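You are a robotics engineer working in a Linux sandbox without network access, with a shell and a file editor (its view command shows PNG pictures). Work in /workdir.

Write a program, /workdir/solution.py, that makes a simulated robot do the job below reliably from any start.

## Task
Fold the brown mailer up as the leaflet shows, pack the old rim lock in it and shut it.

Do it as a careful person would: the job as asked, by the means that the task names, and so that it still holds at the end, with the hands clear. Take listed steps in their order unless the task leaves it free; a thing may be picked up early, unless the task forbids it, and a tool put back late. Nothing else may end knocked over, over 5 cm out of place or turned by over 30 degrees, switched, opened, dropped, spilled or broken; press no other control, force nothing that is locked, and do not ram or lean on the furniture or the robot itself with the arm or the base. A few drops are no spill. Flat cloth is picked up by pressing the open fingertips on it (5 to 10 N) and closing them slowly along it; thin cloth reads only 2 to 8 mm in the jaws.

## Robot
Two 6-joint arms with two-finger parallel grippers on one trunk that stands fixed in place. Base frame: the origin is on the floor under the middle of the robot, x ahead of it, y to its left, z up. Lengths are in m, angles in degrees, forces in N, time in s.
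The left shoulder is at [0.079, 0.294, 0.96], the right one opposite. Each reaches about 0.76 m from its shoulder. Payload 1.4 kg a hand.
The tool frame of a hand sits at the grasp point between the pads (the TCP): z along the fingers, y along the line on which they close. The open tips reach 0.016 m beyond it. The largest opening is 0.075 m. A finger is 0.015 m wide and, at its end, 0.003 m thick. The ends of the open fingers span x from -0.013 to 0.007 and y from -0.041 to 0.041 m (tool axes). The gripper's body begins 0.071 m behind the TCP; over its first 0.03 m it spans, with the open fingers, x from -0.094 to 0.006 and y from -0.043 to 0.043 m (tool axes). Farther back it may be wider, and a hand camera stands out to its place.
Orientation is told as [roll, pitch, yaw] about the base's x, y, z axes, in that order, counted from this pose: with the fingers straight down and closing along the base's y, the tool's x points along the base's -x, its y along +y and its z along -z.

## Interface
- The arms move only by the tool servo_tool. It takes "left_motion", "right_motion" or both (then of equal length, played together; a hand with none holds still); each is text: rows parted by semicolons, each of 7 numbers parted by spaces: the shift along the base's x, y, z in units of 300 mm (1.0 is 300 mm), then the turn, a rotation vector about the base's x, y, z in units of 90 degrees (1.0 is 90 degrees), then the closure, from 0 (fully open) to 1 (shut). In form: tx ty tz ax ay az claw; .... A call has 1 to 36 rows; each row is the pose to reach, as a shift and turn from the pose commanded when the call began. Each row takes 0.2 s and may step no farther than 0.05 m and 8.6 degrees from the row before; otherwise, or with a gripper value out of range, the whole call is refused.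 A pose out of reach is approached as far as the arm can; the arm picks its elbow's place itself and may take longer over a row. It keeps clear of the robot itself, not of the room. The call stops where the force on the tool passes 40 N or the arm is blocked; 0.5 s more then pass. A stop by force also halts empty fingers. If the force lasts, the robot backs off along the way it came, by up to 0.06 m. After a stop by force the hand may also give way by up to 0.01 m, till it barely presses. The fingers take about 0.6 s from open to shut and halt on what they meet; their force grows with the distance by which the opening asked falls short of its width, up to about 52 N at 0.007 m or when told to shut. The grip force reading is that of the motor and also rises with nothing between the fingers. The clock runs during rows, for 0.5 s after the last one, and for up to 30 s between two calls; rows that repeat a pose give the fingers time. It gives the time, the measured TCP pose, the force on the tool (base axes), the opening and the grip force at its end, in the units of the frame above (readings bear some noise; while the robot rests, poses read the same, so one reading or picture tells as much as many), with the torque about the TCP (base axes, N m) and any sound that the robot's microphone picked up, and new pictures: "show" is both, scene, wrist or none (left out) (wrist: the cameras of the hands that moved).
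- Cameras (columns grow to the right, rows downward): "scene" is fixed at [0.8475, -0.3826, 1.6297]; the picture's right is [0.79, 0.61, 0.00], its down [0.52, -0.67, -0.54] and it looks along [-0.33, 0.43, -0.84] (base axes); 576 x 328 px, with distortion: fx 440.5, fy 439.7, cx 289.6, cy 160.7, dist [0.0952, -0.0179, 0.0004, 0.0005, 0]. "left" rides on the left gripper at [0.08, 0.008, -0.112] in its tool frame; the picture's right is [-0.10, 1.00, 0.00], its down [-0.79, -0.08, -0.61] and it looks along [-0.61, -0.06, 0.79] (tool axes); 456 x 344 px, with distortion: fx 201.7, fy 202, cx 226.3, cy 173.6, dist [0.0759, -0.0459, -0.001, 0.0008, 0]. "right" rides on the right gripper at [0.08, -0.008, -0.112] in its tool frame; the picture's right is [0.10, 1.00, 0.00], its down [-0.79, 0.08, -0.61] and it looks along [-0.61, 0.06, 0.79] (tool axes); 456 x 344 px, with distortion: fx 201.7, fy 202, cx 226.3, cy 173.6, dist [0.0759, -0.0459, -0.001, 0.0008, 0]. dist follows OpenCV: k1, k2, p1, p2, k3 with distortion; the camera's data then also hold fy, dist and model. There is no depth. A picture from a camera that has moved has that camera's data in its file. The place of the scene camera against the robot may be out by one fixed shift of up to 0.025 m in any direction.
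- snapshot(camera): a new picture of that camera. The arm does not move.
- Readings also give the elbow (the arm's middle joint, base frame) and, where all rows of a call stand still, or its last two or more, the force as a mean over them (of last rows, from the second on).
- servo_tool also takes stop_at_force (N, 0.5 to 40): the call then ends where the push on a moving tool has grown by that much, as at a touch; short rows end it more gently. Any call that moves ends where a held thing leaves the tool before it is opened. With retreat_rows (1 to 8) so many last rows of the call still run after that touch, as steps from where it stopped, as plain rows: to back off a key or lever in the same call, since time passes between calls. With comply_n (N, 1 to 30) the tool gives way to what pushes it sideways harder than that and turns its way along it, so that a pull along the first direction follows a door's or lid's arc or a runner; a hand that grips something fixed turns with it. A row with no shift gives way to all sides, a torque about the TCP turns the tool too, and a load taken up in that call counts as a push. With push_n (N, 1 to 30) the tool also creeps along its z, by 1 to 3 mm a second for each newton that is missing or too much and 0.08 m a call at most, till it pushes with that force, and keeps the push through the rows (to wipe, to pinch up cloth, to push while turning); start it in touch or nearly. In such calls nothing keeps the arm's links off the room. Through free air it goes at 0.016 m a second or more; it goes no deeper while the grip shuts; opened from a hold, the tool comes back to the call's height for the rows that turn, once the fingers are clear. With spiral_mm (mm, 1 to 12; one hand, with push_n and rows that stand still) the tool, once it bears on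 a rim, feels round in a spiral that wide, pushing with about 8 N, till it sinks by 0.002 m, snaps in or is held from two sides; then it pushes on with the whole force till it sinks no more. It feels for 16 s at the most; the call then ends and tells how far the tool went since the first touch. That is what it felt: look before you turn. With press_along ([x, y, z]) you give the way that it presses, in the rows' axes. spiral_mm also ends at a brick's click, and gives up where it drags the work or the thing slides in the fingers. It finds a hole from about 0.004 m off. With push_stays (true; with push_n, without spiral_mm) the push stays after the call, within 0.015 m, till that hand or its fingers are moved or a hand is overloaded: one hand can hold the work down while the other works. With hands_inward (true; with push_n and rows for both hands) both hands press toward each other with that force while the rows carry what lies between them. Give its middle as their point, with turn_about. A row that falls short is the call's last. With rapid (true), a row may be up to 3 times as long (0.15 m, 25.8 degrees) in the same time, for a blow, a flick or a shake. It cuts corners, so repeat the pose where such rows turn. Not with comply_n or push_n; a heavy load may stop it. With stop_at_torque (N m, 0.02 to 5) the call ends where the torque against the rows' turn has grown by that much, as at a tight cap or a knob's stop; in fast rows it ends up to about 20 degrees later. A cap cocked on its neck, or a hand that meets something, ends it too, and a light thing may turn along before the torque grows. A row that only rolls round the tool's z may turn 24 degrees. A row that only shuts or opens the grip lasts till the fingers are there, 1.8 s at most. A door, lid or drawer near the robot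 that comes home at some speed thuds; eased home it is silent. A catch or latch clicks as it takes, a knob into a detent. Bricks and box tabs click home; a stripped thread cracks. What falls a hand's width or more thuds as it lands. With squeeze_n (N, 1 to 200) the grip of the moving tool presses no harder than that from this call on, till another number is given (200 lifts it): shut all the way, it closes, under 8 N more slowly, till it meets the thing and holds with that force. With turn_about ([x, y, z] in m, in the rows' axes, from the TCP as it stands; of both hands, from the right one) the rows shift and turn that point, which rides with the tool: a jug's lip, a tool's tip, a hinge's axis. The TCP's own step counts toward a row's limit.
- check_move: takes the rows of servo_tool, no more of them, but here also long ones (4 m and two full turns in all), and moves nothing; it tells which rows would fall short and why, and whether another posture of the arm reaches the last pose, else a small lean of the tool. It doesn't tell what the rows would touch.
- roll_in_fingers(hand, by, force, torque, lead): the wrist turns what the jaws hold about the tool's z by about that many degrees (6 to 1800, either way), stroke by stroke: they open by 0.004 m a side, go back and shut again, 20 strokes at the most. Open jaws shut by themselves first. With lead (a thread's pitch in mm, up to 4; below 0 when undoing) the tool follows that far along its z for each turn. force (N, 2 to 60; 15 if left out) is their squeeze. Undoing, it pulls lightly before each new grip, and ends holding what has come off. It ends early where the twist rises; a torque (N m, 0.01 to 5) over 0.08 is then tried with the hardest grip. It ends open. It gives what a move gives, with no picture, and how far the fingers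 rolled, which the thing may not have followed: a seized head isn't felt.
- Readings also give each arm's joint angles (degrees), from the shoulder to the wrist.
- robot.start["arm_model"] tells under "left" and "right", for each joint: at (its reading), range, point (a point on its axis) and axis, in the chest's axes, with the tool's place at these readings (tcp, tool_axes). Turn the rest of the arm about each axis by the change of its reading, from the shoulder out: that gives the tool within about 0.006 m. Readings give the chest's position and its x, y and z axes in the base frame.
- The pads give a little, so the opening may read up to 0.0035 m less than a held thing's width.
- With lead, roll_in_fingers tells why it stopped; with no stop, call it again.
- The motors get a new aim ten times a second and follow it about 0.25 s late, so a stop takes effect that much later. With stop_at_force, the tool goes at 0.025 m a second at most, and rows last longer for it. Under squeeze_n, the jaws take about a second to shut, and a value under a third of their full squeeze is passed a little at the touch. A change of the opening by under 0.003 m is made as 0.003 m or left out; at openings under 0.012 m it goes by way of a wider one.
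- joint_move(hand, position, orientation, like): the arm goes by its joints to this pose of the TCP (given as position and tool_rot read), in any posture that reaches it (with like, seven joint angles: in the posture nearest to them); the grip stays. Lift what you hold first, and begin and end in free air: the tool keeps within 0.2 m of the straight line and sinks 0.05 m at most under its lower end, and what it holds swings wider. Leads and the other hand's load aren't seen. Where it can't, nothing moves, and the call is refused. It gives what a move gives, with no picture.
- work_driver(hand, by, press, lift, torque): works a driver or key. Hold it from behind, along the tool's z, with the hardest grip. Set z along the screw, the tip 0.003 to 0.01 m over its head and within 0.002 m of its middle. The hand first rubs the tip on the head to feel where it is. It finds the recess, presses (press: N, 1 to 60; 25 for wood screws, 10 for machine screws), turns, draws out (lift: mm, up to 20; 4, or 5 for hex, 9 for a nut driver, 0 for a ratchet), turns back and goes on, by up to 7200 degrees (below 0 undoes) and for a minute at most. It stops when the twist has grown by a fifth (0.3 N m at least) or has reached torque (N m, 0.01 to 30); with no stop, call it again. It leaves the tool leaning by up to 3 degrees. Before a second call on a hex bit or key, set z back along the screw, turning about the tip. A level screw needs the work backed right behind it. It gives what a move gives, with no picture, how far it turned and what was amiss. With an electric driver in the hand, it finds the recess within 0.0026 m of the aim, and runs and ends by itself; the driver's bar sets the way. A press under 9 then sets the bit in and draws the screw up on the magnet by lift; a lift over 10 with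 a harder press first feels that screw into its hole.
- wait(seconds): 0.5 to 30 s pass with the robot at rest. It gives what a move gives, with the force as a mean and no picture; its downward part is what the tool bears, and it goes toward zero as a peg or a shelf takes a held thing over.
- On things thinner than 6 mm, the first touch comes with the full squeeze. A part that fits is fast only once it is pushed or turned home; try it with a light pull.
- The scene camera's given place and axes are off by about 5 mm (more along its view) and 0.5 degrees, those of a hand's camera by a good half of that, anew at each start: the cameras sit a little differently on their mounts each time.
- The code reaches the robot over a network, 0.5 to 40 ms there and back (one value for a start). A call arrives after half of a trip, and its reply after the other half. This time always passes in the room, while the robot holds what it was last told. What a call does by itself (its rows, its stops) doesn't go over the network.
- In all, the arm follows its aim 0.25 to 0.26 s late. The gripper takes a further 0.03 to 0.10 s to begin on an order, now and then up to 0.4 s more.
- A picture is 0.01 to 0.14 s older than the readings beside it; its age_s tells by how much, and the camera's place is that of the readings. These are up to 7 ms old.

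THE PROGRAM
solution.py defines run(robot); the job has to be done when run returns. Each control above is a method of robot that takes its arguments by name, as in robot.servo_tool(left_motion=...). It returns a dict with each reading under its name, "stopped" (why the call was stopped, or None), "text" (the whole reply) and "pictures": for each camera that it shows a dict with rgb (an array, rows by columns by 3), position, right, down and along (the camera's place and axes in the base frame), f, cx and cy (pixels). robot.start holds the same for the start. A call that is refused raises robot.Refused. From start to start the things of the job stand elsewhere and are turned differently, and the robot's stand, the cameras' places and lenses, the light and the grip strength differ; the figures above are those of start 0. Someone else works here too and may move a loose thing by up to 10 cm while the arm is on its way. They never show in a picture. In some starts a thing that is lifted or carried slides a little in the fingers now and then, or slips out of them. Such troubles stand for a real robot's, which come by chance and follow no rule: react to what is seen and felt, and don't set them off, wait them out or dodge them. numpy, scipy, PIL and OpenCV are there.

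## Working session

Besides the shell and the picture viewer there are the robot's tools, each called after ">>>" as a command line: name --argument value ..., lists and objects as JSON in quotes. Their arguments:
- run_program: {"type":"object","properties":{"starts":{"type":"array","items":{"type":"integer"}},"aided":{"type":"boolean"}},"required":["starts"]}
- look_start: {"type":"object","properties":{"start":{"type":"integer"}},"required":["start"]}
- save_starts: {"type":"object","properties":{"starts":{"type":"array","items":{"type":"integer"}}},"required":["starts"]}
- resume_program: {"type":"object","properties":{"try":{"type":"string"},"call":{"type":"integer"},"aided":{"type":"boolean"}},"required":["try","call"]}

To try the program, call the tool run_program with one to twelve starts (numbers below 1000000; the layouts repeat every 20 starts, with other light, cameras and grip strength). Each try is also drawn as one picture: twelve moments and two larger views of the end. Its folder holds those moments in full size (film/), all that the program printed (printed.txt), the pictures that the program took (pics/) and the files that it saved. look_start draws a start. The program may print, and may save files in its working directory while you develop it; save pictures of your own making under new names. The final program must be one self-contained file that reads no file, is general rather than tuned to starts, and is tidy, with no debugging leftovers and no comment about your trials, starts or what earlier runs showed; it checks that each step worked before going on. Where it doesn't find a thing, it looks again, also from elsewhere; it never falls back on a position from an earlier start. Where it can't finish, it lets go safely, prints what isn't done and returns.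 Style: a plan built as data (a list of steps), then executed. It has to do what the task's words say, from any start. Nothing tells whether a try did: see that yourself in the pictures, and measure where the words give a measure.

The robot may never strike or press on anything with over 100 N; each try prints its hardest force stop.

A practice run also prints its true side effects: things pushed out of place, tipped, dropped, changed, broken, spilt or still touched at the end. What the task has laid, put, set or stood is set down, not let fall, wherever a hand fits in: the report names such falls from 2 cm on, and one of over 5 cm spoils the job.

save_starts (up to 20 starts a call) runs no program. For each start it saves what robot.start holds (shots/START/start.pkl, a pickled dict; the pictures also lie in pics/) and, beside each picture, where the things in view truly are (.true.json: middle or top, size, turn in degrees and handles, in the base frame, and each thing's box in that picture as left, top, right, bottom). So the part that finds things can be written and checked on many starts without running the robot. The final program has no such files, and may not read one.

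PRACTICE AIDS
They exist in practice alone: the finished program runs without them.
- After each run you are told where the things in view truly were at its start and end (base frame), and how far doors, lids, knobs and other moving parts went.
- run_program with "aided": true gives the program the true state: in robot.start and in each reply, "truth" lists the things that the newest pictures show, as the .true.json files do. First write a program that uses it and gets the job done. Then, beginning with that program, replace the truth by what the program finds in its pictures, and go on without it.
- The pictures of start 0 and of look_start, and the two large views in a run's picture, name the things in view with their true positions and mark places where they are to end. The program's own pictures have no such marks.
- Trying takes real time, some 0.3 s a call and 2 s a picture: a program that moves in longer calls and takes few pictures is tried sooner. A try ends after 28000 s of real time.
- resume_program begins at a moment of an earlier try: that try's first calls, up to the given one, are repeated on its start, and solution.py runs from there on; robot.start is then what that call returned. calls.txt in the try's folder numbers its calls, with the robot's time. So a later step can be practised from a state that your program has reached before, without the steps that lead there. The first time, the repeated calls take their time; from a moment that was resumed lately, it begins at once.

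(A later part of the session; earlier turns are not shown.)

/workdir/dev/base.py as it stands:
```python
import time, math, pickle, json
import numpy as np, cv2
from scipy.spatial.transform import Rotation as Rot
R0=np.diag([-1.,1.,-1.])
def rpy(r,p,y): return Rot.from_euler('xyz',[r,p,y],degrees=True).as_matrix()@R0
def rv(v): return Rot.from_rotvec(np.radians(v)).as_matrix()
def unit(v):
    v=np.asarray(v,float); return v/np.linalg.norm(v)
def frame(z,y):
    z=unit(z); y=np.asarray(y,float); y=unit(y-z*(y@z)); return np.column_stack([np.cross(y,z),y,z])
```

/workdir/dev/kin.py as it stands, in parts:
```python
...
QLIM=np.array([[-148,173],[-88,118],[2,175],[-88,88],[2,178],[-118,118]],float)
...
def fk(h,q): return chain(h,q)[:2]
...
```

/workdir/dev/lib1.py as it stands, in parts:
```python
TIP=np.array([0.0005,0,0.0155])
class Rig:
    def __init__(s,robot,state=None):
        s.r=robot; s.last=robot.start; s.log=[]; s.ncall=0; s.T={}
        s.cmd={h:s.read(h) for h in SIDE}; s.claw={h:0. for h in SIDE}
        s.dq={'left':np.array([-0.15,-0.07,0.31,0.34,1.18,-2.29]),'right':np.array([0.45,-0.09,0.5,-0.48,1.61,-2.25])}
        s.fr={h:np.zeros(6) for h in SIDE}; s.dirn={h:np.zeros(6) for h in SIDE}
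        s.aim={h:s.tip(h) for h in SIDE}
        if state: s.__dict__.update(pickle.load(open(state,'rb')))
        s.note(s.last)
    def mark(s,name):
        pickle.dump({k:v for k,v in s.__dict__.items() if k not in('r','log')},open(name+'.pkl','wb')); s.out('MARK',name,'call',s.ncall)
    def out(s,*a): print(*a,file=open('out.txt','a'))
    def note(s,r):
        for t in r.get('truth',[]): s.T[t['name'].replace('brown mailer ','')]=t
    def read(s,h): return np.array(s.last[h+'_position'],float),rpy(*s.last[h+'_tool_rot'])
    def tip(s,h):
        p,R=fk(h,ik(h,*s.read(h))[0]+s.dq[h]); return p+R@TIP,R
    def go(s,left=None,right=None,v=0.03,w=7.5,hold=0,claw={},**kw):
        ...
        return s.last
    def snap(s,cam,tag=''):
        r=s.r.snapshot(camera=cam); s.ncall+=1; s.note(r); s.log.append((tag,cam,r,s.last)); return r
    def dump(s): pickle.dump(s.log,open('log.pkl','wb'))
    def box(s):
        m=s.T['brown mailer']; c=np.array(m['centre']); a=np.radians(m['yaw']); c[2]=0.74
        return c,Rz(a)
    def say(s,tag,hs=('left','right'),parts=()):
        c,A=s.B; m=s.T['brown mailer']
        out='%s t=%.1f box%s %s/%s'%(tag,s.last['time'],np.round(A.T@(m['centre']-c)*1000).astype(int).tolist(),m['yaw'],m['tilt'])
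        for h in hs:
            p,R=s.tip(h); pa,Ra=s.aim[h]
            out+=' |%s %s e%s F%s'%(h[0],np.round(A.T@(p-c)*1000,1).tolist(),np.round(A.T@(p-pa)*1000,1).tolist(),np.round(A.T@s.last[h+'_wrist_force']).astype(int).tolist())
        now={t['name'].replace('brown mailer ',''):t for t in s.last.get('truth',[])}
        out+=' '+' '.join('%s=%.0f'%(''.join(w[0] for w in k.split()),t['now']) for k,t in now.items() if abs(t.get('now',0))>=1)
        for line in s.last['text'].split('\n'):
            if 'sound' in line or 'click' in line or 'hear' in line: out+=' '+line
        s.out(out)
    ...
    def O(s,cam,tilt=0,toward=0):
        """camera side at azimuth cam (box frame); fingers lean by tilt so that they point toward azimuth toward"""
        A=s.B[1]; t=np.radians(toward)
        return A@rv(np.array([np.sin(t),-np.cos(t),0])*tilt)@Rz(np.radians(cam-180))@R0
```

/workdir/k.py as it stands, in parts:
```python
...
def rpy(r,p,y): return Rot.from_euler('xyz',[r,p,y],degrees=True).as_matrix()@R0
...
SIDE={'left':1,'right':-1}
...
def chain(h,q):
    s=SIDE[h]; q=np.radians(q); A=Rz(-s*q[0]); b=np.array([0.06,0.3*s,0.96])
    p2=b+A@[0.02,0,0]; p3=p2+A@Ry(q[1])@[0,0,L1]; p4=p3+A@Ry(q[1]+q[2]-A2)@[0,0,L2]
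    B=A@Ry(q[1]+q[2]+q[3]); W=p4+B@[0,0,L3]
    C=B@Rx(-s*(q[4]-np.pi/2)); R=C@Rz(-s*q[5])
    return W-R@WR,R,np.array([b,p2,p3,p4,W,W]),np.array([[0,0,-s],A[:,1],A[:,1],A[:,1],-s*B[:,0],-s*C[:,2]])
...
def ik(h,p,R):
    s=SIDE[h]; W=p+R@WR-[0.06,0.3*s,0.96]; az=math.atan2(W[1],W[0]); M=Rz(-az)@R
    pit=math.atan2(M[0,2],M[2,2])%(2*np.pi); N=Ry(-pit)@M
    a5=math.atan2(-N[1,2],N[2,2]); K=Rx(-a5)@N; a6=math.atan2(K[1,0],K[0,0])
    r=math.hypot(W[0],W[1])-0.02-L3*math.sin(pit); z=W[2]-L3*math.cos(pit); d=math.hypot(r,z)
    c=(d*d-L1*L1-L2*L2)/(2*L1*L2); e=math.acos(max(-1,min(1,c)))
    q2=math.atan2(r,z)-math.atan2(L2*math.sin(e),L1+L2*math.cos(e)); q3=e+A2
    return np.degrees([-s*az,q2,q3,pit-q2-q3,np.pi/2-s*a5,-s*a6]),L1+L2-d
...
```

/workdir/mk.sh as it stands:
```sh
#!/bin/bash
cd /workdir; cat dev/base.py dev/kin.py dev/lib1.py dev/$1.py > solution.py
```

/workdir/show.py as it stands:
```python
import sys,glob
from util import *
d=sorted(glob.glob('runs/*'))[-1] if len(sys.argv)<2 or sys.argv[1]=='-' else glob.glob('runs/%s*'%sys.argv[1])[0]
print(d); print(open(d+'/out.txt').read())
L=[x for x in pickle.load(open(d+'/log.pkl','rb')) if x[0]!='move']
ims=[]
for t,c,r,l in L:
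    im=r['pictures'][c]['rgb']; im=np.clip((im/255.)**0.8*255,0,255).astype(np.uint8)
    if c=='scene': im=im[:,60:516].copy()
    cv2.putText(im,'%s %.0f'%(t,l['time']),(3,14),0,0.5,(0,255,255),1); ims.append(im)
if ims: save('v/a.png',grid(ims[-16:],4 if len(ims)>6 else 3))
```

```bash
cd /workdir; cat > t6.py <<'EOF'
from k import *
import sys
def jac(h,q):
    p,R,pts,ax=chain(h,q); return np.vstack([np.cross(ax,p-pts).T,ax.T])
for h in SIDE:
    X=[];Y=[];D=[]
    for run in ('004_start3','005_start3','006_start3'):
      for x in pickle.load(open(f'runs/{run}/log.pkl','rb')):
        if x[0]!='move' or h not in x[1]: continue
        _,hs,cmd,r,dirn,aim=x
        if run[:3]=='005' and r['time']>43: continue
        q=ik(h,np.array(r[h+'_position']),rpy(*r[h+'_tool_rot']))[0]
        X.append(np.radians(ik(h,*cmd[h])[0]-q)); Y.append(-jac(h,q).T@np.r_[r[h+'_wrist_force'],r[h+'_ft_torque']])
    X=np.array(X);Y=np.array(Y)
    for j in range(6):
        A=np.c_[X[:,j],np.ones(len(X))]; c=np.linalg.lstsq(A,Y[:,j],rcond=None)[0]; print(h,j,np.round(c,2),'res %.2f'%np.std(A@c-Y[:,j]),'range',np.round(np.degrees([X[:,j].min(),X[:,j].max()]),1))
EOF
python3 t6.py
```

```text
left 0 [78.57  0.08] res 0.36 range [-0.4  1.3]
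left 1 [79.08 -0.96] res 0.60 range [0.7 6. ]
left 2 [119.03   0.39] res 1.19 range [-0.6  1.1]
left 3 [ 6.7  -0.44] res 0.93 range [-7.8  0.4]
left 4 [12.16  0.1 ] res 0.07 range [-0.4  3.5]
left 5 [ 5.82 -0.03] res 0.05 range [-0.7  0.1]
right 0 [61.9  -0.07] res 0.33 range [-0.4  2.1]
right 1 [31.63 -0.37] res 0.46 range [-1.5  1.7]
right 2 [87.84 -0.14] res 0.57 range [-1.3  0.6]
right 3 [19.17 -0.22] res 0.54 range [-5.1  0.6]
right 4 [12.69 -0.08] res 0.23 range [-4.   0.6]
right 5 [13.02  0.02] res 0.08 range [-0.4  1.8]
```

```bash
cd /workdir; python3 - <<'EOF'
s=open('dev/lib1.py').read()
a=s.index('    def go('); b=s.index('    def snap(')
new='''    def go(s,left=None,right=None,v=0.03,w=7.0,hold=0,claw={},off={},**kw):
        paths={}
        for h,t in (('left',left),('right',right)):
            if t is None: continue
            if isinstance(t,tuple): t=[t]
            if h in off:
                p,R,F=s.aim[h]; o=np.array(off[h],float); s.aim[h]=(p+R@(o-s.off[h]),R,F); s.off[h]=o
            paths[h]=[s.aim[h]]+[(np.array(x[0],float),x[1],np.array(x[2],float) if len(x)>2 else np.zeros(3)) for x in t]
        nseg=max(len(p) for p in paths.values())-1
        rows={h:[] for h in paths}
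        for k in range(nseg):
            n=1
            for h,P in paths.items():
                (p0,Ra,F0),(p1,Rb,F1)=P[min(k,len(P)-1)],P[min(k+1,len(P)-1)]
                n=max(n,math.ceil(np.linalg.norm(p1-p0)/v),math.ceil(np.degrees(Rot.from_matrix(Rb@Ra.T).magnitude())/w+np.linalg.norm(F1-F0)/4))
            for h,P in paths.items():
                (p0,Ra,F0),(p1,Rb,F1)=P[min(k,len(P)-1)],P[min(k+1,len(P)-1)]
                d=Rot.from_matrix(Rb@Ra.T).as_rotvec()
                rows[h]+=[(p0+(p1-p0)*i/n,Rot.from_rotvec(d*i/n).as_matrix()@Ra,F0+(F1-F0)*i/n) for i in range(1,n+1)]
        for h in rows:
            rows[h]+=[rows[h][-1]]*hold; s.claw[h]=claw.get(h,s.claw[h]); o=TIP+s.off[h]
            p,R,F=s.aim[h]; q0=ik(h,p-R@o,R)[0]; s.aim[h]=rows[h][-1]; out=[]
            for p,R,F in rows[h]:
                q,sl=ik(h,p-R@o,R)
                if sl<0 or np.any(q<QLIM[:,0]) or np.any(q>QLIM[:,1]): s.out('REACH',h,np.round(q),sl)
                s.dirn[h]=np.clip(s.dirn[h]+(q-q0)/0.2,-1,1); q0=q
                _,_,pts,ax=chain(h,q); tau=np.cross(ax,p-pts)@F
                out.append(fk(h,q-s.dq[h]+FRIC*s.dirn[h]+s.bias[h]+np.degrees(tau/KP)))
            rows[h]=out
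        N=len(next(iter(rows.values())))
        for a in range(0,N,36):
            args=dict(kw)
            if a+36<N: args.pop('show',None)
            for h in rows:
                p0,Ra=s.cmd[h]
                args[h+'_motion']=';'.join(' '.join('%.6f'%x for x in [*((p-p0)/0.3),*(Rot.from_matrix(R@Ra.T).as_rotvec()/(np.pi/2)),s.claw[h]]) for p,R in rows[h][a:a+36])
                s.cmd[h]=rows[h][a:a+36][-1]
            s.last=s.r.servo_tool(**args); s.ncall+=1; s.note(s.last)
            s.log.append(('move',list(rows),dict(s.cmd),s.last,dict(s.dirn),dict(s.aim)))
            if s.last['stopped']:
                s.out('STOPPED',s.last['stopped'])
                for h in rows: s.cmd[h]=s.read(h); s.aim[h]=(*s.tip(h),np.zeros(3))
                break
        return s.last
    def force(s,h):
        q=ik(h,*s.read(h))[0]; tau=np.radians(ik(h,*s.cmd[h])[0]-q-FRIC*s.dirn[h]-s.bias[h])*KP
        _,_,pts,ax=chain(h,q+s.dq[h]); J=np.cross(ax,s.tip(h)[0]-pts); W=1/(np.radians(FRIC)*KP)
        return np.linalg.lstsq(J*W[:,None],tau*W,rcond=None)[0]
'''
s=s[:a]+new+s[b:]
s=s.replace("class Rig:","KP=np.array([80,80,80,10,10,10.]); FRIC=np.array([0.25,0.7,0.43,0.4,0.4,0.35])\nclass Rig:")
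s=s.replace("s.aim={h:s.tip(h) for h in SIDE}","s.off={h:np.zeros(3) for h in SIDE}; s.bias={h:np.zeros(6) for h in SIDE}\n        s.aim={h:(*s.tip(h),np.zeros(3)) for h in SIDE}")
s=s.replace("return p+R@TIP,R","return p+R@(TIP+s.off[h]),R").replace("pa,Ra=s.aim[h]","pa,Ra,_=s.aim[h]")
s=s.replace("np.round(A.T@s.last[h+'_wrist_force']).astype(int).tolist()","np.round(A.T@s.force(h),1).tolist()")
s+='''    def F(s,u,v,z): return s.B[1]@np.array([u,v,z],float)
'''
open('dev/lib1.py','w').write(s)
EOF
cat > dev/e5.py <<'EOF'
def ang(g,k):
    return g.T[k]['now']
def run(robot):
    g=Rig(robot); g.B=g.box(); P,O,F=g.P,g.O,g.F
    try:
        Rl=O(170,25,-90); Rr=O(180,30,90)
        g.go(left=(P(0,40,100),Rl),right=(P(40,-80,100),Rr),claw={'left':1,'right':0})
        g.go(left=(P(0,35,20),Rl),right=(P(40,-108,20),Rr),off={'right':[0,-0.0375*np.sign(Rr[:,1]@g.B[1][:,1]),0]}); g.say('above')
        g.go(left=[(P(0,35,2),Rl),(P(0,35,2),Rl,F(0,0,-18))],v=0.008); g.say('hold'); g.snap('right','a')
        g.go(right=[(P(40,-104,-1),Rr),(P(40,-96,-1),Rr,F(0,0,-1)),(P(40,-96,-1),Rr,F(0,7,-1))],v=0.005); g.say('in',['right']); g.mark('m1')
        def arc(a,f,ft,r=46,R=Rr):
            c,s=np.cos(np.radians(a)),np.sin(np.radians(a)); return P(40,-49.5-r*c,r*s),R,F(0,f*c+ft*s,-f*s+ft*c)
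        for a,ft in ((2,1),(4,2),(6,2),(10,2),(15,2),(20,2),(30,2)):
            g.go(right=arc(a,7,ft),v=0.003); g.say('arc%d'%a,['right'])
        g.snap('right','a'); g.mark('m2')
    finally: g.dump()
EOF
./mk.sh e5
```

```text
(no output)
```

>>> run_program --starts '[3]' --aided true

```text
start 3: the program ran to its end; ended at 14 s after 13 calls; force stops 0; side effects: lock mailer is still touched; picture: runs/007_start3/film.png
truly, at the start (base frame, m): brown mailer middle [0.392, -0.008, 0.741], turned -16.0 degrees; old rim lock middle [0.588, -0.172, 0.75], turned 35.0 degrees; brown mailer inside top [0.393, -0.004, 0.743], turned -16.0 degrees; brown mailer front wall middle [0.373, -0.078, 0.741], turned to 0.0 degrees (shut 90.0, open 0.0); brown mailer left back ear middle [0.31, 0.09, 0.741], turned to 0.0 degrees (shut 90.0, open 0.0); brown mailer left inner wall middle [0.232, 0.037, 0.741], turned to 0.0 degrees (shut 90.0, open 0.0); brown mailer left wall top middle [0.258, 0.03, 0.741], turned to -0.0 degrees (shut 90.0, open 0.0); brown mailer left outer wall middle [0.284, 0.023, 0.741], turned to -0.0 degrees (shut 90.0, open 0.0); brown mailer left front ear middle [0.271, -0.048, 0.741], turned to -0.0 degrees (shut 90.0, open 0.0); brown mailer right front ear middle [0.475, -0.106, 0.741], turned to -0.0 degrees (shut 90.0, open 0.0); brown mailer left lid wing middle [0.341, 0.159, 0.741], turned to 0.0 degrees (shut 90.0, open 0.0); brown mailer back wall middle [0.412, 0.063, 0.741], turned to -0.0 degrees (shut 90.0, open 0.0); brown mailer lid middle [0.432, 0.132, 0.741], turned to -0.0 degrees (shut 90.0, open 0.0); brown mailer right outer wall middle [0.501, -0.038, 0.741], turned to -0.0 degrees (shut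 90.0, open 0.0); brown mailer right wall top middle [0.527, -0.045, 0.741], turned to 0.0 degrees (shut 90.0, open 0.0); brown mailer tuck flap middle [0.45, 0.198, 0.741], turned to -0.0 degrees (shut 90.0, open 0.0)
truly, at the end (base frame, m): brown mailer middle [0.392, -0.007, 0.741], turned -16.0 degrees; old rim lock middle [0.588, -0.172, 0.75], turned 35.0 degrees; brown mailer inside top [0.394, -0.004, 0.743], turned -16.0 degrees; brown mailer back wall middle [0.412, 0.064, 0.742], turned to 0.0 degrees (shut 90.0, open 0.0); brown mailer front wall middle [0.373, -0.078, 0.742], turned to -0.0 degrees (shut 90.0, open 0.0); brown mailer right front ear middle [0.475, -0.105, 0.742], turned to 0.0 degrees (shut 90.0, open 0.0); brown mailer right outer wall middle [0.501, -0.038, 0.742], turned to 0.0 degrees (shut 90.0, open 0.0); brown mailer lid middle [0.432, 0.133, 0.742], turned to -0.0 degrees (shut 90.0, open 0.0); brown mailer right back ear middle [0.514, 0.034, 0.742], turned to 0.0 degrees (shut 90.0, open 0.0); brown mailer left back ear middle [0.31, 0.091, 0.742], turned to 0.0 degrees (shut 90.0, open 0.0); brown mailer left outer wall middle [0.284, 0.023, 0.742], turned to 0.0 degrees (shut 90.0, open 0.0); brown mailer right wall top middle [0.527, -0.045, 0.742], turned to -0.0 degrees (shut 90.0, open 0.0); brown mailer right lid wing middle [0.522, 0.108, 0.742], turned to 0.0 degrees (shut 90.0, open 0.0); brown mailer left lid wing middle [0.341, 0.159, 0.742], turned to 0.0 degrees (shut 90.0, open 0.0); brown mailer right inner wall middle [0.553, -0.052, 0.742], turned to -0.0 degrees (shut 90.0, open 0.0); brown mailer left wall top middle [0.258, 0.03, 0.742], turned to -0.0 degrees (shut 90.0, open 0.0)
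truly, parts that move: brown mailer front wall turns from 90 (shut) to 0 (open) degrees: 0 at the start, 0 to 0 on the way, -0 at the end; brown mailer left back ear turns from 90 (shut) to 0 (open) degrees: 0 at the start, 0 to 0 on the way, 0 at the end; brown mailer left inner wall turns from 90 (shut) to 0 (open) degrees: 0 at the start, 0 to 0 on the way, 0 at the end; brown mailer left wall top turns from 90 (shut) to 0 (open) degrees: -0 at the start, -0 to -0 on the way, -0 at the end; brown mailer left outer wall turns from 90 (shut) to 0 (open) degrees: -0 at the start, -0 to -0 on the way, 0 at the end; brown mailer left front ear turns from 90 (shut) to 0 (open) degrees: -0 at the start, -0 to -0 on the way, -0 at the end; brown mailer right front ear turns from 90 (shut) to 0 (open) degrees: -0 at the start, -0 to -0 on the way, 0 at the end; brown mailer left lid wing turns from 90 (shut) to 0 (open) degrees: 0 at the start, 0 to 0 on the way, 0 at the end
```

```bash
cd /workdir; python3 show.py
```

```text
runs/007_start3
above t=3.3 box[0, 0, 1] -16.0/0 |l [-0.8, 35.1, 20.1] e[-0.8, 0.1, 0.1] F[-0.1, 0.3, 0.6] |r [38.9, -108.3, 19.0] e[-1.1, -0.3, -1.0] F[0.1, -0.2, 0.6] 
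hold t=5.5 box[0, 0, 1] -16.0/0 |l [-1.5, 37.2, -0.2] e[-1.5, 2.2, -2.2] F[-0.1, 0.0, -17.2] |r [38.8, -108.3, 18.9] e[-1.2, -0.3, -1.1] F[0.1, -0.3, 0.6] 
in t=7.9 box[0, 1, 1] -16.0/0 |r [51.7, -60.1, 14.9] e[11.7, 35.9, 15.9] F[-0.2, -0.1, 1.4] 
MARK m1 call 5
arc2 t=8.6 box[0, 1, 1] -16.0/0 |r [50.2, -58.0, 19.3] e[10.2, 37.5, 17.7] F[-0.1, -0.2, 1.5] 
arc4 t=9.5 box[0, 1, 1] -16.0/0 |r [52.3, -55.6, 24.3] e[12.3, 39.8, 21.0] F[0.0, 0.6, 0.6] 
arc6 t=10.2 box[0, 1, 1] -16.0/0 |r [52.2, -55.2, 26.2] e[12.2, 40.0, 21.4] F[0.1, 0.7, 0.4] 
arc10 t=11.2 box[0, 1, 1] -16.0/0 |r [52.7, -54.8, 29.1] e[12.7, 40.0, 21.1] F[-0.1, 0.4, 0.3] 
arc15 t=12.1 box[0, 1, 1] -16.0/0 |r [53.2, -53.7, 33.3] e[13.2, 40.2, 21.4] F[-0.3, 0.2, -0.2] 
arc20 t=13.1 box[0, 1, 1] -16.0/0 |r [51.8, -53.4, 34.9] e[11.8, 39.3, 19.2] F[-0.3, -0.2, -0.2] 
arc30 t=14.2 box[0, 1, 1] -16.0/0 |r [46.6, -55.7, 37.0] e[6.6, 33.6, 14.0] F[0.3, 0.8, -1.1] 
MARK m2 call 13
```

```bash
cd /workdir; cat > dev/e5.py <<'EOF'
def ang(g,k):
    return g.T[k]['now']
def run(robot):
    g=Rig(robot); g.B=g.box(); P,O,F=g.P,g.O,g.F
    try:
        Rl=O(170,25,-90); Rr=O(180,30,90)
        g.go(left=(P(0,40,100),Rl),right=(P(40,-80,100),Rr),claw={'left':1,'right':0})
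        g.go(left=(P(0,35,20),Rl),right=(P(40,-108,20),Rr),off={'right':[0,-0.0375*np.sign(Rr[:,1]@g.B[1][:,1]),0]}); g.say('above')
        g.go(left=[(P(0,35,2),Rl),(P(0,35,2),Rl,F(0,0,-18))],v=0.008); g.say('hold'); g.snap('right','a')
        def arc(a,f,ft,r=47.5,R=Rr):
            c,s=np.cos(np.radians(a)),np.sin(np.radians(a)); return P(40,-49.5-r*c,r*s),R,F(0,f*c+ft*s,-f*s+ft*c)
        for tilt,f in ((30,7),(45,7),(45,11),(20,9)):
            Rr=O(180,tilt,90)
            g.go(right=[(P(40,-106,20),Rr)])
            g.go(right=[(P(40,-104,-1),Rr),(P(40,-102,-1),Rr,F(0,0,-3))],v=0.005); g.say('down',['right'])
            for fv in (3,5,f):
                g.go(right=[(P(40,-98,-1),Rr,F(0,fv,-3))],v=0.005); g.say('in',['right'])
            for a,ft in ((0,-1),(0,1),(1,2),(2,3),(3,4),(5,4),(8,4)):
                g.go(right=arc(a,f,ft,R=Rr),v=0.003); g.say('arc%d %d'%(a,ft),['right'])
                if np.linalg.norm(g.tip('right')[0]-g.aim['right'][0])>0.02: break
            g.snap('right','a')
            if ang(g,'front wall')>5: break
        g.mark('m2')
    finally: g.dump()
EOF
./mk.sh e5
```

```text
(no output)
```

>>> run_program --starts '[3]' --aided true

```text
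start 3: the program ran to its end; ended at 39 s after 44 calls; force stops 0; side effects: lock mailer is still touched; picture: runs/008_start3/film.png
truly, at the start (base frame, m): brown mailer middle [0.392, -0.008, 0.741], turned -16.0 degrees; old rim lock middle [0.588, -0.172, 0.75], turned 35.0 degrees; brown mailer inside top [0.393, -0.004, 0.743], turned -16.0 degrees; brown mailer front wall middle [0.373, -0.078, 0.741], turned to 0.0 degrees (shut 90.0, open 0.0); brown mailer left back ear middle [0.31, 0.09, 0.741], turned to 0.0 degrees (shut 90.0, open 0.0); brown mailer left inner wall middle [0.232, 0.037, 0.741], turned to 0.0 degrees (shut 90.0, open 0.0); brown mailer left wall top middle [0.258, 0.03, 0.741], turned to -0.0 degrees (shut 90.0, open 0.0); brown mailer left outer wall middle [0.284, 0.023, 0.741], turned to -0.0 degrees (shut 90.0, open 0.0); brown mailer left front ear middle [0.271, -0.048, 0.741], turned to -0.0 degrees (shut 90.0, open 0.0); brown mailer right front ear middle [0.475, -0.106, 0.741], turned to -0.0 degrees (shut 90.0, open 0.0); brown mailer left lid wing middle [0.341, 0.159, 0.741], turned to 0.0 degrees (shut 90.0, open 0.0); brown mailer back wall middle [0.412, 0.063, 0.741], turned to -0.0 degrees (shut 90.0, open 0.0); brown mailer lid middle [0.432, 0.132, 0.741], turned to -0.0 degrees (shut 90.0, open 0.0); brown mailer right outer wall middle [0.501, -0.038, 0.741], turned to -0.0 degrees (shut 90.0, open 0.0); brown mailer right wall top middle [0.527, -0.045, 0.741], turned to 0.0 degrees (shut 90.0, open 0.0); brown mailer tuck flap middle [0.45, 0.198, 0.741], turned to -0.0 degrees (shut 90.0, open 0.0)
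truly, at the end (base frame, m): brown mailer middle [0.396, -0.003, 0.741], turned -13.0 degrees; old rim lock middle [0.588, -0.172, 0.75], turned 35.0 degrees; brown mailer inside top [0.397, 0.001, 0.743], turned -13.0 degrees; brown mailer back wall middle [0.413, 0.069, 0.742], turned to 0.0 degrees (shut 90.0, open 0.0); brown mailer front wall middle [0.379, -0.074, 0.742], turned to 0.4 degrees (shut 90.0, open 0.0); brown mailer right front ear middle [0.483, -0.097, 0.742], turned to 0.0 degrees (shut 90.0, open 0.0); brown mailer right outer wall middle [0.506, -0.029, 0.742], turned to 0.0 degrees (shut 90.0, open 0.0); brown mailer lid middle [0.43, 0.139, 0.742], turned to -0.0 degrees (shut 90.0, open 0.0); brown mailer right back ear middle [0.516, 0.043, 0.742], turned to 0.0 degrees (shut 90.0, open 0.0); brown mailer right wall top middle [0.532, -0.035, 0.742], turned to -0.0 degrees (shut 90.0, open 0.0); brown mailer left back ear middle [0.31, 0.092, 0.742], turned to 0.1 degrees (shut 90.0, open 0.0); brown mailer left outer wall middle [0.287, 0.024, 0.742], turned to 0.1 degrees (shut 90.0, open 0.0); brown mailer right inner wall middle [0.558, -0.041, 0.742], turned to -0.0 degrees (shut 90.0, open 0.0); brown mailer right lid wing middle [0.522, 0.118, 0.742], turned to 0.0 degrees (shut 90.0, open 0.0); brown mailer left lid wing middle [0.339, 0.162, 0.742], turned to 0.0 degrees (shut 90.0, open 0.0); brown mailer left wall top middle [0.26, 0.03, 0.742], turned to -0.0 degrees (shut 90.0, open 0.0)
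truly, parts that move: brown mailer front wall turns from 90 (shut) to 0 (open) degrees: 0 at the start, 0 to 2 on the way, 0.4 at the end; brown mailer left back ear turns from 90 (shut) to 0 (open) degrees: 0 at the start, 0 to 0.1 on the way, 0.1 at the end; brown mailer left inner wall turns from 90 (shut) to 0 (open) degrees: 0 at the start, 0 to 0 on the way, 0 at the end; brown mailer left wall top turns from 90 (shut) to 0 (open) degrees: -0 at the start, -0 to -0 on the way, -0 at the end; brown mailer left outer wall turns from 90 (shut) to 0 (open) degrees: -0 at the start, -0 to 0.1 on the way, 0.1 at the end; brown mailer left front ear turns from 90 (shut) to 0 (open) degrees: -0 at the start, -0 to -0 on the way, 0 at the end; brown mailer right front ear turns from 90 (shut) to 0 (open) degrees: -0 at the start, -0 to -0 on the way, 0 at the end; brown mailer left lid wing turns from 90 (shut) to 0 (open) degrees: 0 at the start, 0 to 0 on the way, 0 at the end
```

```bash
cd /workdir; python3 show.py
```

```text
runs/008_start3
above t=3.3 box[0, 0, 1] -16.0/0 |l [-0.8, 35.1, 20.1] e[-0.8, 0.1, 0.1] F[-0.1, 0.3, 0.6] |r [38.9, -108.3, 19.0] e[-1.1, -0.3, -1.0] F[0.1, -0.2, 0.6] 
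hold t=5.5 box[0, 0, 1] -16.0/0 |l [-1.5, 37.2, -0.2] e[-1.5, 2.2, -2.2] F[-0.1, 0.0, -17.2] |r [38.8, -108.3, 18.9] e[-1.2, -0.3, -1.1] F[0.1, -0.3, 0.6] 
down t=8.0 box[0, 0, 1] -16.0/0 |r [39.1, -104.3, -1.0] e[-0.9, -2.3, 0.0] F[0.1, 0.6, -3.3] 
in t=8.8 box[0, 0, 1] -16.0/0 |r [40.0, -100.5, -0.4] e[-0.0, -2.5, 0.6] F[0.1, 4.6, -5.8] 
in t=9.5 box[1, 1, 1] -16.0/0 |r [42.7, -95.1, -0.1] e[2.7, 2.9, 0.9] F[-0.1, 4.8, -3.4] 
in t=10.3 box[1, 1, 1] -16.0/0 |r [42.7, -94.5, 0.5] e[2.7, 3.5, 1.5] F[-0.0, 6.9, -3.5] 
arc0 -1 t=11.0 box[1, 1, 1] -16.0/0 |r [42.6, -94.4, 0.9] e[2.6, 2.6, 0.9] F[-0.1, 6.9, -1.5] 
arc0 1 t=12.0 box[1, 1, 1] -16.0/0 |r [42.8, -93.7, 1.8] e[2.8, 3.3, 1.8] F[-0.0, 7.1, -0.0] 
arc1 2 t=12.7 box[1, 1, 1] -16.0/0 |r [43.1, -93.7, 2.0] e[3.1, 3.3, 1.2] F[-0.1, 7.1, 0.9] 
arc2 3 t=13.5 box[1, 1, 1] -15.0/0 |r [48.8, -61.8, 22.3] e[8.8, 35.2, 20.6] F[-0.0, 0.8, 1.5] 
down t=16.8 box[1, 1, 1] -15.0/0 |r [38.5, -105.4, -0.8] e[-1.5, -3.4, 0.2] F[0.0, 1.4, -4.1] 
in t=17.6 box[1, 1, 1] -15.0/0 |r [40.9, -94.6, 1.3] e[0.9, 3.4, 2.3] F[0.1, 2.0, -2.4] 
in t=18.3 box[1, 1, 1] -15.0/0 |r [40.7, -93.9, 1.5] e[0.7, 4.1, 2.5] F[0.3, 4.0, -2.3] 
in t=19.1 box[1, 1, 1] -15.0/0 |r [40.6, -93.6, 1.8] e[0.6, 4.4, 2.8] F[0.3, 6.1, -2.6] 
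arc0 -1 t=19.8 box[1, 1, 1] -15.0/0 |r [40.8, -93.3, 2.4] e[0.8, 3.7, 2.4] F[0.2, 6.5, -1.2] 
arc0 1 t=20.6 box[1, 1, 1] -15.0/0 |r [40.8, -93.0, 2.8] e[0.8, 4.0, 2.8] F[0.2, 6.4, 0.8] 
arc1 2 t=21.3 box[1, 1, 1] -15.0/0 |r [40.9, -92.9, 3.3] e[0.9, 4.1, 2.4] F[0.1, 6.1, 2.0] 
arc2 3 t=22.1 box[1, 2, 1] -15.0/0 |r [42.7, -73.6, 21.9] e[2.7, 23.3, 20.3] F[0.3, 1.3, 2.3] 
down t=24.8 box[1, 2, 1] -15.0/0 |r [35.7, -105.3, -1.2] e[-4.3, -3.3, -0.2] F[0.2, 1.5, -5.0] 
in t=25.6 box[1, 3, 1] -15.0/0 |r [38.7, -94.0, -0.5] e[-1.3, 4.0, 0.5] F[-0.1, 1.0, -2.3] 
in t=26.3 box[1, 3, 1] -15.0/0 |r [40.4, -93.4, 0.1] e[0.4, 4.6, 1.1] F[-0.1, 3.0, -1.9] 
in t=27.3 box[2, 6, 1] -14.0/0 |r [41.7, -88.8, 1.6] e[1.7, 9.2, 2.6] F[-0.1, 7.4, -0.8] 
arc0 -1 t=28.0 box[2, 6, 1] -14.0/0 |r [42.0, -88.4, 1.8] e[2.0, 8.6, 1.8] F[-0.3, 7.4, 1.0] 
arc0 1 t=28.8 box[2, 6, 1] -14.0/0 |r [42.1, -88.4, 2.4] e[2.1, 8.6, 2.4] F[-0.3, 7.6, 2.9] 
arc1 2 t=29.5 box[2, 6, 1] -14.0/0 |r [48.8, -56.2, 31.3] e[8.8, 40.8, 30.4] F[0.2, 0.7, 2.0] 
down t=33.3 box[2, 6, 1] -14.0/0 |r [39.6, -104.9, -1.0] e[-0.4, -2.9, 0.0] F[-0.0, 0.7, -4.1] 
in t=34.0 box[2, 6, 1] -14.0/0 |r [41.4, -89.3, 0.6] e[1.4, 8.7, 1.6] F[0.1, 1.5, -0.8] 
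in t=34.8 box[2, 6, 1] -14.0/0 |r [41.1, -88.5, 0.3] e[1.1, 9.5, 1.3] F[0.1, 3.3, -0.6] 
in t=35.5 box[2, 6, 1] -14.0/0 |r [40.8, -87.0, 0.3] e[0.8, 11.0, 1.3] F[0.2, 6.9, -0.1] 
arc0 -1 t=36.3 box[2, 6, 1] -14.0/0 |r [40.9, -86.9, 1.2] e[0.9, 10.1, 1.2] F[0.1, 6.9, 1.8] 
arc0 1 t=37.0 box[2, 6, 1] -14.0/0 |r [41.0, -86.8, 1.5] e[1.0, 10.2, 1.5] F[0.0, 6.8, 3.6] 
arc1 2 t=37.8 box[2, 6, 1] -14.0/0 |r [41.1, -86.7, 2.2] e[1.1, 10.3, 1.3] F[0.1, 7.0, 4.1] fw=1
arc2 3 t=38.5 box[2, 6, 1] -13.0/0 |r [41.6, -86.4, 3.2] e[1.6, 10.6, 1.5] F[-0.0, 7.0, 4.9] fw=2
arc3 4 t=39.3 box[2, 6, 1] -13.0/0 |r [46.1, -66.3, 14.7] e[6.1, 30.6, 12.2] F[0.4, 5.1, 2.0] 
MARK m2 call 44
```

```bash
cd /workdir; cat > dev/e5.py <<'EOF'
def ang(g,k):
    return g.T[k]['now']
def run(robot):
    g=Rig(robot); g.B=g.box(); P,O,F=g.P,g.O,g.F
    try:
        Rl=O(170,10,-90); Rr=O(180,40,90)
        g.go(left=(P(0,170,100),Rl),right=(P(40,-80,100),Rr),claw={'left':1,'right':0})
        g.go(left=(P(20,185,20),Rl),right=(P(30,-108,20),Rr),off={'right':[0,-0.0375*np.sign(Rr[:,1]@g.B[1][:,1]),0]}); g.say('above')
        g.go(left=[(P(20,185,2),Rl),(P(20,185,2),Rl,F(0,0,-12))],v=0.008); g.say('hold'); g.snap('right','a')
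        g.go(right=[(P(30,-104,-1),Rr),(P(30,-102,-1),Rr,F(0,0,-2))],v=0.005); g.say('down',['right'])
        g.go(right=[(P(30,-97,-1),Rr,F(0,3,-2))],v=0.005); g.say('in',['right'])
        for z,fz in ((0,0),(2,0.5),(4,0.5),(7,0.5),(10,0.5),(15,0.5)):
            g.go(right=(P(30,-97,z),Rr,F(0,3,fz)),v=0.003); g.say('up',['right']); g.out(g.T['front wall']['centre'])
        g.snap('right','a'); g.mark('m1')
    finally: g.dump()
EOF
./mk.sh e5
```

```text
(no output)
```

>>> run_program --starts '[3]' --aided true

```text
start 3: the program ran to its end; ended at 13 s after 13 calls; force stops 0; side effects: lock mailer lid is still touched; picture: runs/009_start3/film.png
truly, at the start (base frame, m): brown mailer middle [0.392, -0.008, 0.741], turned -16.0 degrees; old rim lock middle [0.588, -0.172, 0.75], turned 35.0 degrees; brown mailer inside top [0.393, -0.004, 0.743], turned -16.0 degrees; brown mailer front wall middle [0.373, -0.078, 0.741], turned to 0.0 degrees (shut 90.0, open 0.0); brown mailer left back ear middle [0.31, 0.09, 0.741], turned to 0.0 degrees (shut 90.0, open 0.0); brown mailer left inner wall middle [0.232, 0.037, 0.741], turned to 0.0 degrees (shut 90.0, open 0.0); brown mailer left wall top middle [0.258, 0.03, 0.741], turned to -0.0 degrees (shut 90.0, open 0.0); brown mailer left outer wall middle [0.284, 0.023, 0.741], turned to -0.0 degrees (shut 90.0, open 0.0); brown mailer left front ear middle [0.271, -0.048, 0.741], turned to -0.0 degrees (shut 90.0, open 0.0); brown mailer right front ear middle [0.475, -0.106, 0.741], turned to -0.0 degrees (shut 90.0, open 0.0); brown mailer left lid wing middle [0.341, 0.159, 0.741], turned to 0.0 degrees (shut 90.0, open 0.0); brown mailer back wall middle [0.412, 0.063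, 0.741], turned to -0.0 degrees (shut 90.0, open 0.0); brown mailer lid middle [0.432, 0.132, 0.741], turned to -0.0 degrees (shut 90.0, open 0.0); brown mailer right outer wall middle [0.501, -0.038, 0.741], turned to -0.0 degrees (shut 90.0, open 0.0); brown mailer right wall top middle [0.527, -0.045, 0.741], turned to 0.0 degrees (shut 90.0, open 0.0); brown mailer tuck flap middle [0.45, 0.198, 0.741], turned to -0.0 degrees (shut 90.0, open 0.0)
truly, at the end (base frame, m): brown mailer middle [0.392, -0.007, 0.742], turned -16.0 degrees; old rim lock middle [0.588, -0.172, 0.75], turned 35.0 degrees; brown mailer inside top [0.394, -0.004, 0.743], turned -16.0 degrees; brown mailer tuck flap middle [0.45, 0.198, 0.741], turned to 0.1 degrees (shut 90.0, open 0.0); brown mailer lid middle [0.432, 0.133, 0.741], turned to 0.0 degrees (shut 90.0, open 0.0); brown mailer front wall middle [0.373, -0.078, 0.742], turned to -0.1 degrees (shut 90.0, open 0.0); brown mailer right lid wing middle [0.523, 0.108, 0.741], turned to 0.0 degrees (shut 90.0, open 0.0); brown mailer right front ear middle [0.475, -0.106, 0.742], turned to 0.0 degrees (shut 90.0, open 0.0); brown mailer back wall middle [0.412, 0.063, 0.742], turned to 0.0 degrees (shut 90.0, open 0.0); brown mailer right outer wall middle [0.501, -0.038, 0.742], turned to 0.0 degrees (shut 90.0, open 0.0); brown mailer left lid wing middle [0.341, 0.159, 0.741], turned to 0.0 degrees (shut 90.0, open 0.0); brown mailer right wall top middle [0.527, -0.045, 0.742], turned to 0.0 degrees (shut 90.0, open 0.0); brown mailer right back ear middle [0.514, 0.033, 0.742], turned to 0.0 degrees (shut 90.0, open 0.0); brown mailer left front ear middle [0.271, -0.048, 0.742], turned to 0.0 degrees (shut 90.0, open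 0.0); brown mailer right inner wall middle [0.553, -0.052, 0.742], turned to 0.0 degrees (shut 90.0, open 0.0); brown mailer left back ear middle [0.31, 0.091, 0.742], turned to -0.0 degrees (shut 90.0, open 0.0)
truly, parts that move: brown mailer front wall turns from 90 (shut) to 0 (open) degrees: 0 at the start, -0.1 to 0 on the way, -0.1 at the end; brown mailer left back ear turns from 90 (shut) to 0 (open) degrees: 0 at the start, 0 to 0 on the way, -0 at the end; brown mailer left inner wall turns from 90 (shut) to 0 (open) degrees: 0 at the start, 0 to 0 on the way, 0 at the end; brown mailer left wall top turns from 90 (shut) to 0 (open) degrees: -0 at the start, -0 to -0 on the way, -0 at the end; brown mailer left outer wall turns from 90 (shut) to 0 (open) degrees: -0 at the start, -0 to -0 on the way, -0 at the end; brown mailer left front ear turns from 90 (shut) to 0 (open) degrees: -0 at the start, -0 to -0 on the way, 0 at the end; brown mailer right front ear turns from 90 (shut) to 0 (open) degrees: -0 at the start, -0 to -0 on the way, 0 at the end; brown mailer left lid wing turns from 90 (shut) to 0 (open) degrees: 0 at the start, 0 to 0 on the way, 0 at the end
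```

```bash
cd /workdir; python3 show.py
```

```text
runs/009_start3
above t=3.3 box[0, 0, 1] -16.0/0 |l [19.1, 185.6, 20.4] e[-0.9, 0.6, 0.4] F[-0.0, 0.1, 0.5] |r [27.9, -107.8, 19.5] e[-2.1, 0.2, -0.5] F[0.0, -1.0, 1.1] 
hold t=5.1 box[0, 0, 2] -16.0/0 |l [19.1, 186.7, 0.3] e[-0.9, 1.7, -1.7] F[-0.1, -0.0, -11.0] |r [27.9, -107.8, 19.5] e[-2.1, 0.2, -0.5] F[0.0, -1.0, 1.2] 
down t=6.9 box[0, 0, 2] -16.0/0 |r [27.4, -106.5, -0.8] e[-2.6, -4.5, 0.2] F[0.2, 2.0, -4.1] 
in t=7.8 box[0, 1, 2] -16.0/0 |r [30.7, -96.0, 0.0] e[0.7, 1.0, 1.0] F[-0.2, 2.7, -2.2] 
up t=8.6 box[0, 1, 2] -16.0/0 |r [30.8, -95.9, 1.7] e[0.8, 1.1, 1.7] F[0.1, 3.4, -0.8] 
[0.373, -0.078, 0.742]
up t=9.3 box[0, 1, 2] -16.0/0 |r [31.2, -90.9, 5.1] e[1.2, 6.1, 3.1] F[0.2, 1.3, 1.8] 
[0.373, -0.078, 0.742]
up t=10.1 box[0, 1, 2] -16.0/0 |r [35.5, -86.7, 11.5] e[5.5, 10.3, 7.5] F[-0.0, 1.0, 1.1] 
[0.373, -0.078, 0.742]
up t=11.0 box[0, 1, 2] -16.0/0 |r [36.4, -85.7, 14.2] e[6.4, 11.3, 7.2] F[-0.2, 0.6, 1.3] 
[0.373, -0.078, 0.742]
up t=12.0 box[0, 1, 2] -16.0/0 |r [36.7, -84.5, 18.5] e[6.7, 12.5, 8.5] F[-0.2, 0.4, 1.2] 
[0.373, -0.078, 0.742]
up t=12.9 box[0, 1, 2] -16.0/0 |r [35.8, -84.9, 22.5] e[5.8, 12.1, 7.5] F[-0.3, -0.1, 1.6] 
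[0.373, -0.078, 0.742]
MARK m1 call 13
```

```bash
cd /workdir; cat > dev/e5.py <<'EOF'
def ang(g,k):
    return g.T[k]['now']
def run(robot):
    g=Rig(robot); g.B=g.box(); P,O,F=g.P,g.O,g.F
    try:
        Rl=O(170,10,-90); Rr=O(180,8,90)
        g.go(left=(P(0,170,100),Rl),right=(P(40,-80,100),Rr),claw={'left':1,'right':0})
        g.go(left=(P(20,185,20),Rl),right=(P(30,-108,20),Rr),off={'right':[0,-0.0375*np.sign(Rr[:,1]@g.B[1][:,1]),0]}); g.say('above')
        g.go(left=[(P(20,185,2),Rl),(P(20,185,2),Rl,F(0,0,-12))],v=0.008); g.say('hold'); g.snap('right','a')
        g.go(right=[(P(30,-104,-1),Rr),(P(30,-102,-1),Rr,F(0,0,-2))],v=0.005); g.say('down',['right'])
        g.go(right=[(P(30,-97,-1),Rr,F(0,4,-2))],v=0.005); g.say('in',['right'])
        for z,fz in ((0,0),(2,0.5),(4,0.5),(7,0.5),(10,0.5),(15,0.5)):
            g.go(right=(P(30,-97,z),Rr,F(0,4,fz)),v=0.003); g.say('up',['right']); g.out(g.T['front wall']['centre'])
        g.snap('right','a'); g.mark('m1')
        for t in (20,30,40,50,60):
            g.go(right=(P(30,-97,15),O(180,t,90),F(0,3,0)),v=0.003); g.say('tilt',['right']); g.out(g.T['front wall']['centre'])
        g.snap('right','a'); g.mark('m2')
    finally: g.dump()
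EOF
./mk.sh e5
```

```text
(no output)
```

>>> run_program --starts '[3]' --aided true

```text
start 3: the program ran to its end; ended at 18 s after 19 calls; force stops 0; side effects: lock mailer lid is still touched; picture: runs/010_start3/film.png
truly, at the start (base frame, m): brown mailer middle [0.392, -0.008, 0.741], turned -16.0 degrees; old rim lock middle [0.588, -0.172, 0.75], turned 35.0 degrees; brown mailer inside top [0.393, -0.004, 0.743], turned -16.0 degrees; brown mailer front wall middle [0.373, -0.078, 0.741], turned to 0.0 degrees (shut 90.0, open 0.0); brown mailer left back ear middle [0.31, 0.09, 0.741], turned to 0.0 degrees (shut 90.0, open 0.0); brown mailer left inner wall middle [0.232, 0.037, 0.741], turned to 0.0 degrees (shut 90.0, open 0.0); brown mailer left wall top middle [0.258, 0.03, 0.741], turned to -0.0 degrees (shut 90.0, open 0.0); brown mailer left outer wall middle [0.284, 0.023, 0.741], turned to -0.0 degrees (shut 90.0, open 0.0); brown mailer left front ear middle [0.271, -0.048, 0.741], turned to -0.0 degrees (shut 90.0, open 0.0); brown mailer right front ear middle [0.475, -0.106, 0.741], turned to -0.0 degrees (shut 90.0, open 0.0); brown mailer left lid wing middle [0.341, 0.159, 0.741], turned to 0.0 degrees (shut 90.0, open 0.0); brown mailer back wall middle [0.412, 0.063, 0.741], turned to -0.0 degrees (shut 90.0, open 0.0); brown mailer lid middle [0.432, 0.132, 0.741], turned to -0.0 degrees (shut 90.0, open 0.0); brown mailer right outer wall middle [0.501, -0.038, 0.741], turned to -0.0 degrees (shut 90.0, open 0.0); brown mailer right wall top middle [0.527, -0.045, 0.741], turned to 0.0 degrees (shut 90.0, open 0.0); brown mailer tuck flap middle [0.45, 0.198, 0.741], turned to -0.0 degrees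 (shut 90.0, open 0.0)
truly, at the end (base frame, m): brown mailer middle [0.393, -0.007, 0.742], turned -16.0 degrees; old rim lock middle [0.588, -0.172, 0.75], turned 35.0 degrees; brown mailer inside top [0.394, -0.003, 0.743], turned -16.0 degrees; brown mailer tuck flap middle [0.45, 0.198, 0.742], turned to 0.1 degrees (shut 90.0, open 0.0); brown mailer lid middle [0.432, 0.133, 0.741], turned to 0.0 degrees (shut 90.0, open 0.0); brown mailer front wall middle [0.373, -0.078, 0.742], turned to 0.0 degrees (shut 90.0, open 0.0); brown mailer right lid wing middle [0.523, 0.109, 0.741], turned to 0.0 degrees (shut 90.0, open 0.0); brown mailer right front ear middle [0.476, -0.105, 0.742], turned to -0.0 degrees (shut 90.0, open 0.0); brown mailer back wall middle [0.413, 0.064, 0.742], turned to -0.1 degrees (shut 90.0, open 0.0); brown mailer left lid wing middle [0.342, 0.159, 0.742], turned to 0.0 degrees (shut 90.0, open 0.0); brown mailer right outer wall middle [0.501, -0.037, 0.742], turned to -0.0 degrees (shut 90.0, open 0.0); brown mailer right back ear middle [0.514, 0.034, 0.742], turned to 0.0 degrees (shut 90.0, open 0.0); brown mailer left front ear middle [0.271, -0.048, 0.742], turned to -0.0 degrees (shut 90.0, open 0.0); brown mailer right wall top middle [0.528, -0.045, 0.742], turned to 0.0 degrees (shut 90.0, open 0.0); brown mailer left back ear middle [0.31, 0.091, 0.742], turned to 0.0 degrees (shut 90.0, open 0.0); brown mailer right inner wall middle [0.553, -0.052, 0.742], turned to 0.0 degrees (shut 90.0, open 0.0)
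truly, parts that move: brown mailer front wall turns from 90 (shut) to 0 (open) degrees: 0 at the start, 0 to 0 on the way, 0 at the end; brown mailer left back ear turns from 90 (shut) to 0 (open) degrees: 0 at the start, 0 to 0 on the way, 0 at the end; brown mailer left inner wall turns from 90 (shut) to 0 (open) degrees: 0 at the start, 0 to 0 on the way, 0 at the end; brown mailer left wall top turns from 90 (shut) to 0 (open) degrees: -0 at the start, -0 to -0 on the way, -0 at the end; brown mailer left outer wall turns from 90 (shut) to 0 (open) degrees: -0 at the start, -0 to -0 on the way, 0 at the end; brown mailer left front ear turns from 90 (shut) to 0 (open) degrees: -0 at the start, -0 to -0 on the way, -0 at the end; brown mailer right front ear turns from 90 (shut) to 0 (open) degrees: -0 at the start, -0 to -0 on the way, -0 at the end; brown mailer left lid wing turns from 90 (shut) to 0 (open) degrees: 0 at the start, 0 to 0 on the way, 0 at the end
```

```bash
cd /workdir; python3 show.py
```

```text
runs/010_start3
above t=3.3 box[0, 0, 1] -16.0/0 |l [18.1, 184.6, 19.6] e[-1.9, -0.4, -0.4] F[-0.0, 0.3, 1.8] |r [27.9, -107.8, 20.0] e[-2.1, 0.2, 0.0] F[0.2, -0.1, 0.9] 
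hold t=5.1 box[0, 0, 2] -16.0/0 |l [16.7, 186.5, 0.2] e[-3.3, 1.5, -1.8] F[0.1, -0.0, -10.8] |r [27.7, -107.8, 19.8] e[-2.3, 0.2, -0.2] F[0.3, -0.1, 0.8] 
down t=6.9 box[0, 0, 2] -16.0/0 |r [26.7, -105.6, -0.8] e[-3.3, -3.6, 0.2] F[0.3, 0.3, -1.4] 
in t=7.8 box[1, 1, 2] -16.0/0 |r [28.5, -94.6, -0.4] e[-1.5, 2.4, 0.6] F[0.3, 3.5, -2.2] 
up t=8.6 box[1, 1, 2] -16.0/0 |r [28.8, -94.3, 1.3] e[-1.2, 2.7, 1.3] F[0.3, 3.6, -1.2] 
[0.373, -0.078, 0.742]
up t=9.3 box[1, 1, 2] -16.0/1 |r [28.8, -94.3, 2.5] e[-1.2, 2.7, 0.5] F[0.3, 3.6, -0.5] 
[0.373, -0.078, 0.743]
up t=10.1 box[1, 1, 3] -16.0/1 |r [29.3, -94.5, 4.3] e[-0.7, 2.5, 0.3] F[0.3, 3.7, -0.8] 
[0.373, -0.078, 0.745]
up t=11.0 box[1, 1, 5] -16.0/2 |r [29.2, -94.5, 7.5] e[-0.8, 2.5, 0.5] F[0.3, 3.6, -0.3] l=1
[0.373, -0.078, 0.747]
up t=12.0 box[1, 1, 6] -16.0/3 |r [29.2, -94.2, 10.2] e[-0.8, 2.8, 0.2] F[0.3, 3.6, -0.2] l=2 bw=1
[0.373, -0.078, 0.75]
up t=12.9 box[1, 1, 8] -16.0/4 |r [29.3, -94.0, 14.3] e[-0.7, 3.0, -0.7] F[0.2, 3.4, 0.6] l=3 bw=2
[0.373, -0.077, 0.753]
MARK m1 call 13
tilt t=13.9 box[1, 1, 8] -16.0/5 |r [29.8, -94.9, 15.2] e[-0.2, 2.1, 0.2] F[0.1, 2.6, 0.3] l=3 bw=2
[0.373, -0.077, 0.754]
tilt t=14.9 box[1, 1, 8] -16.0/5 |r [30.1, -95.4, 15.9] e[0.1, 1.6, 0.9] F[0.0, 2.6, 0.4] l=3 bw=2
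[0.373, -0.077, 0.755]
tilt t=15.8 box[1, 1, 9] -16.0/6 |r [29.8, -95.3, 16.6] e[-0.2, 1.7, 1.6] F[0.3, 2.6, 0.9] l=3 bw=2
[0.373, -0.077, 0.756]
tilt t=16.8 box[1, 1, 2] -16.0/0 |r [32.8, -87.9, 22.2] e[2.8, 9.1, 7.2] F[0.2, 0.9, -0.3] 
[0.373, -0.078, 0.742]
tilt t=17.7 box[1, 1, 2] -16.0/0 |r [29.6, -91.4, 19.5] e[-0.4, 5.6, 4.5] F[0.4, 0.7, 0.4] 
[0.373, -0.078, 0.742]
MARK m2 call 19
```

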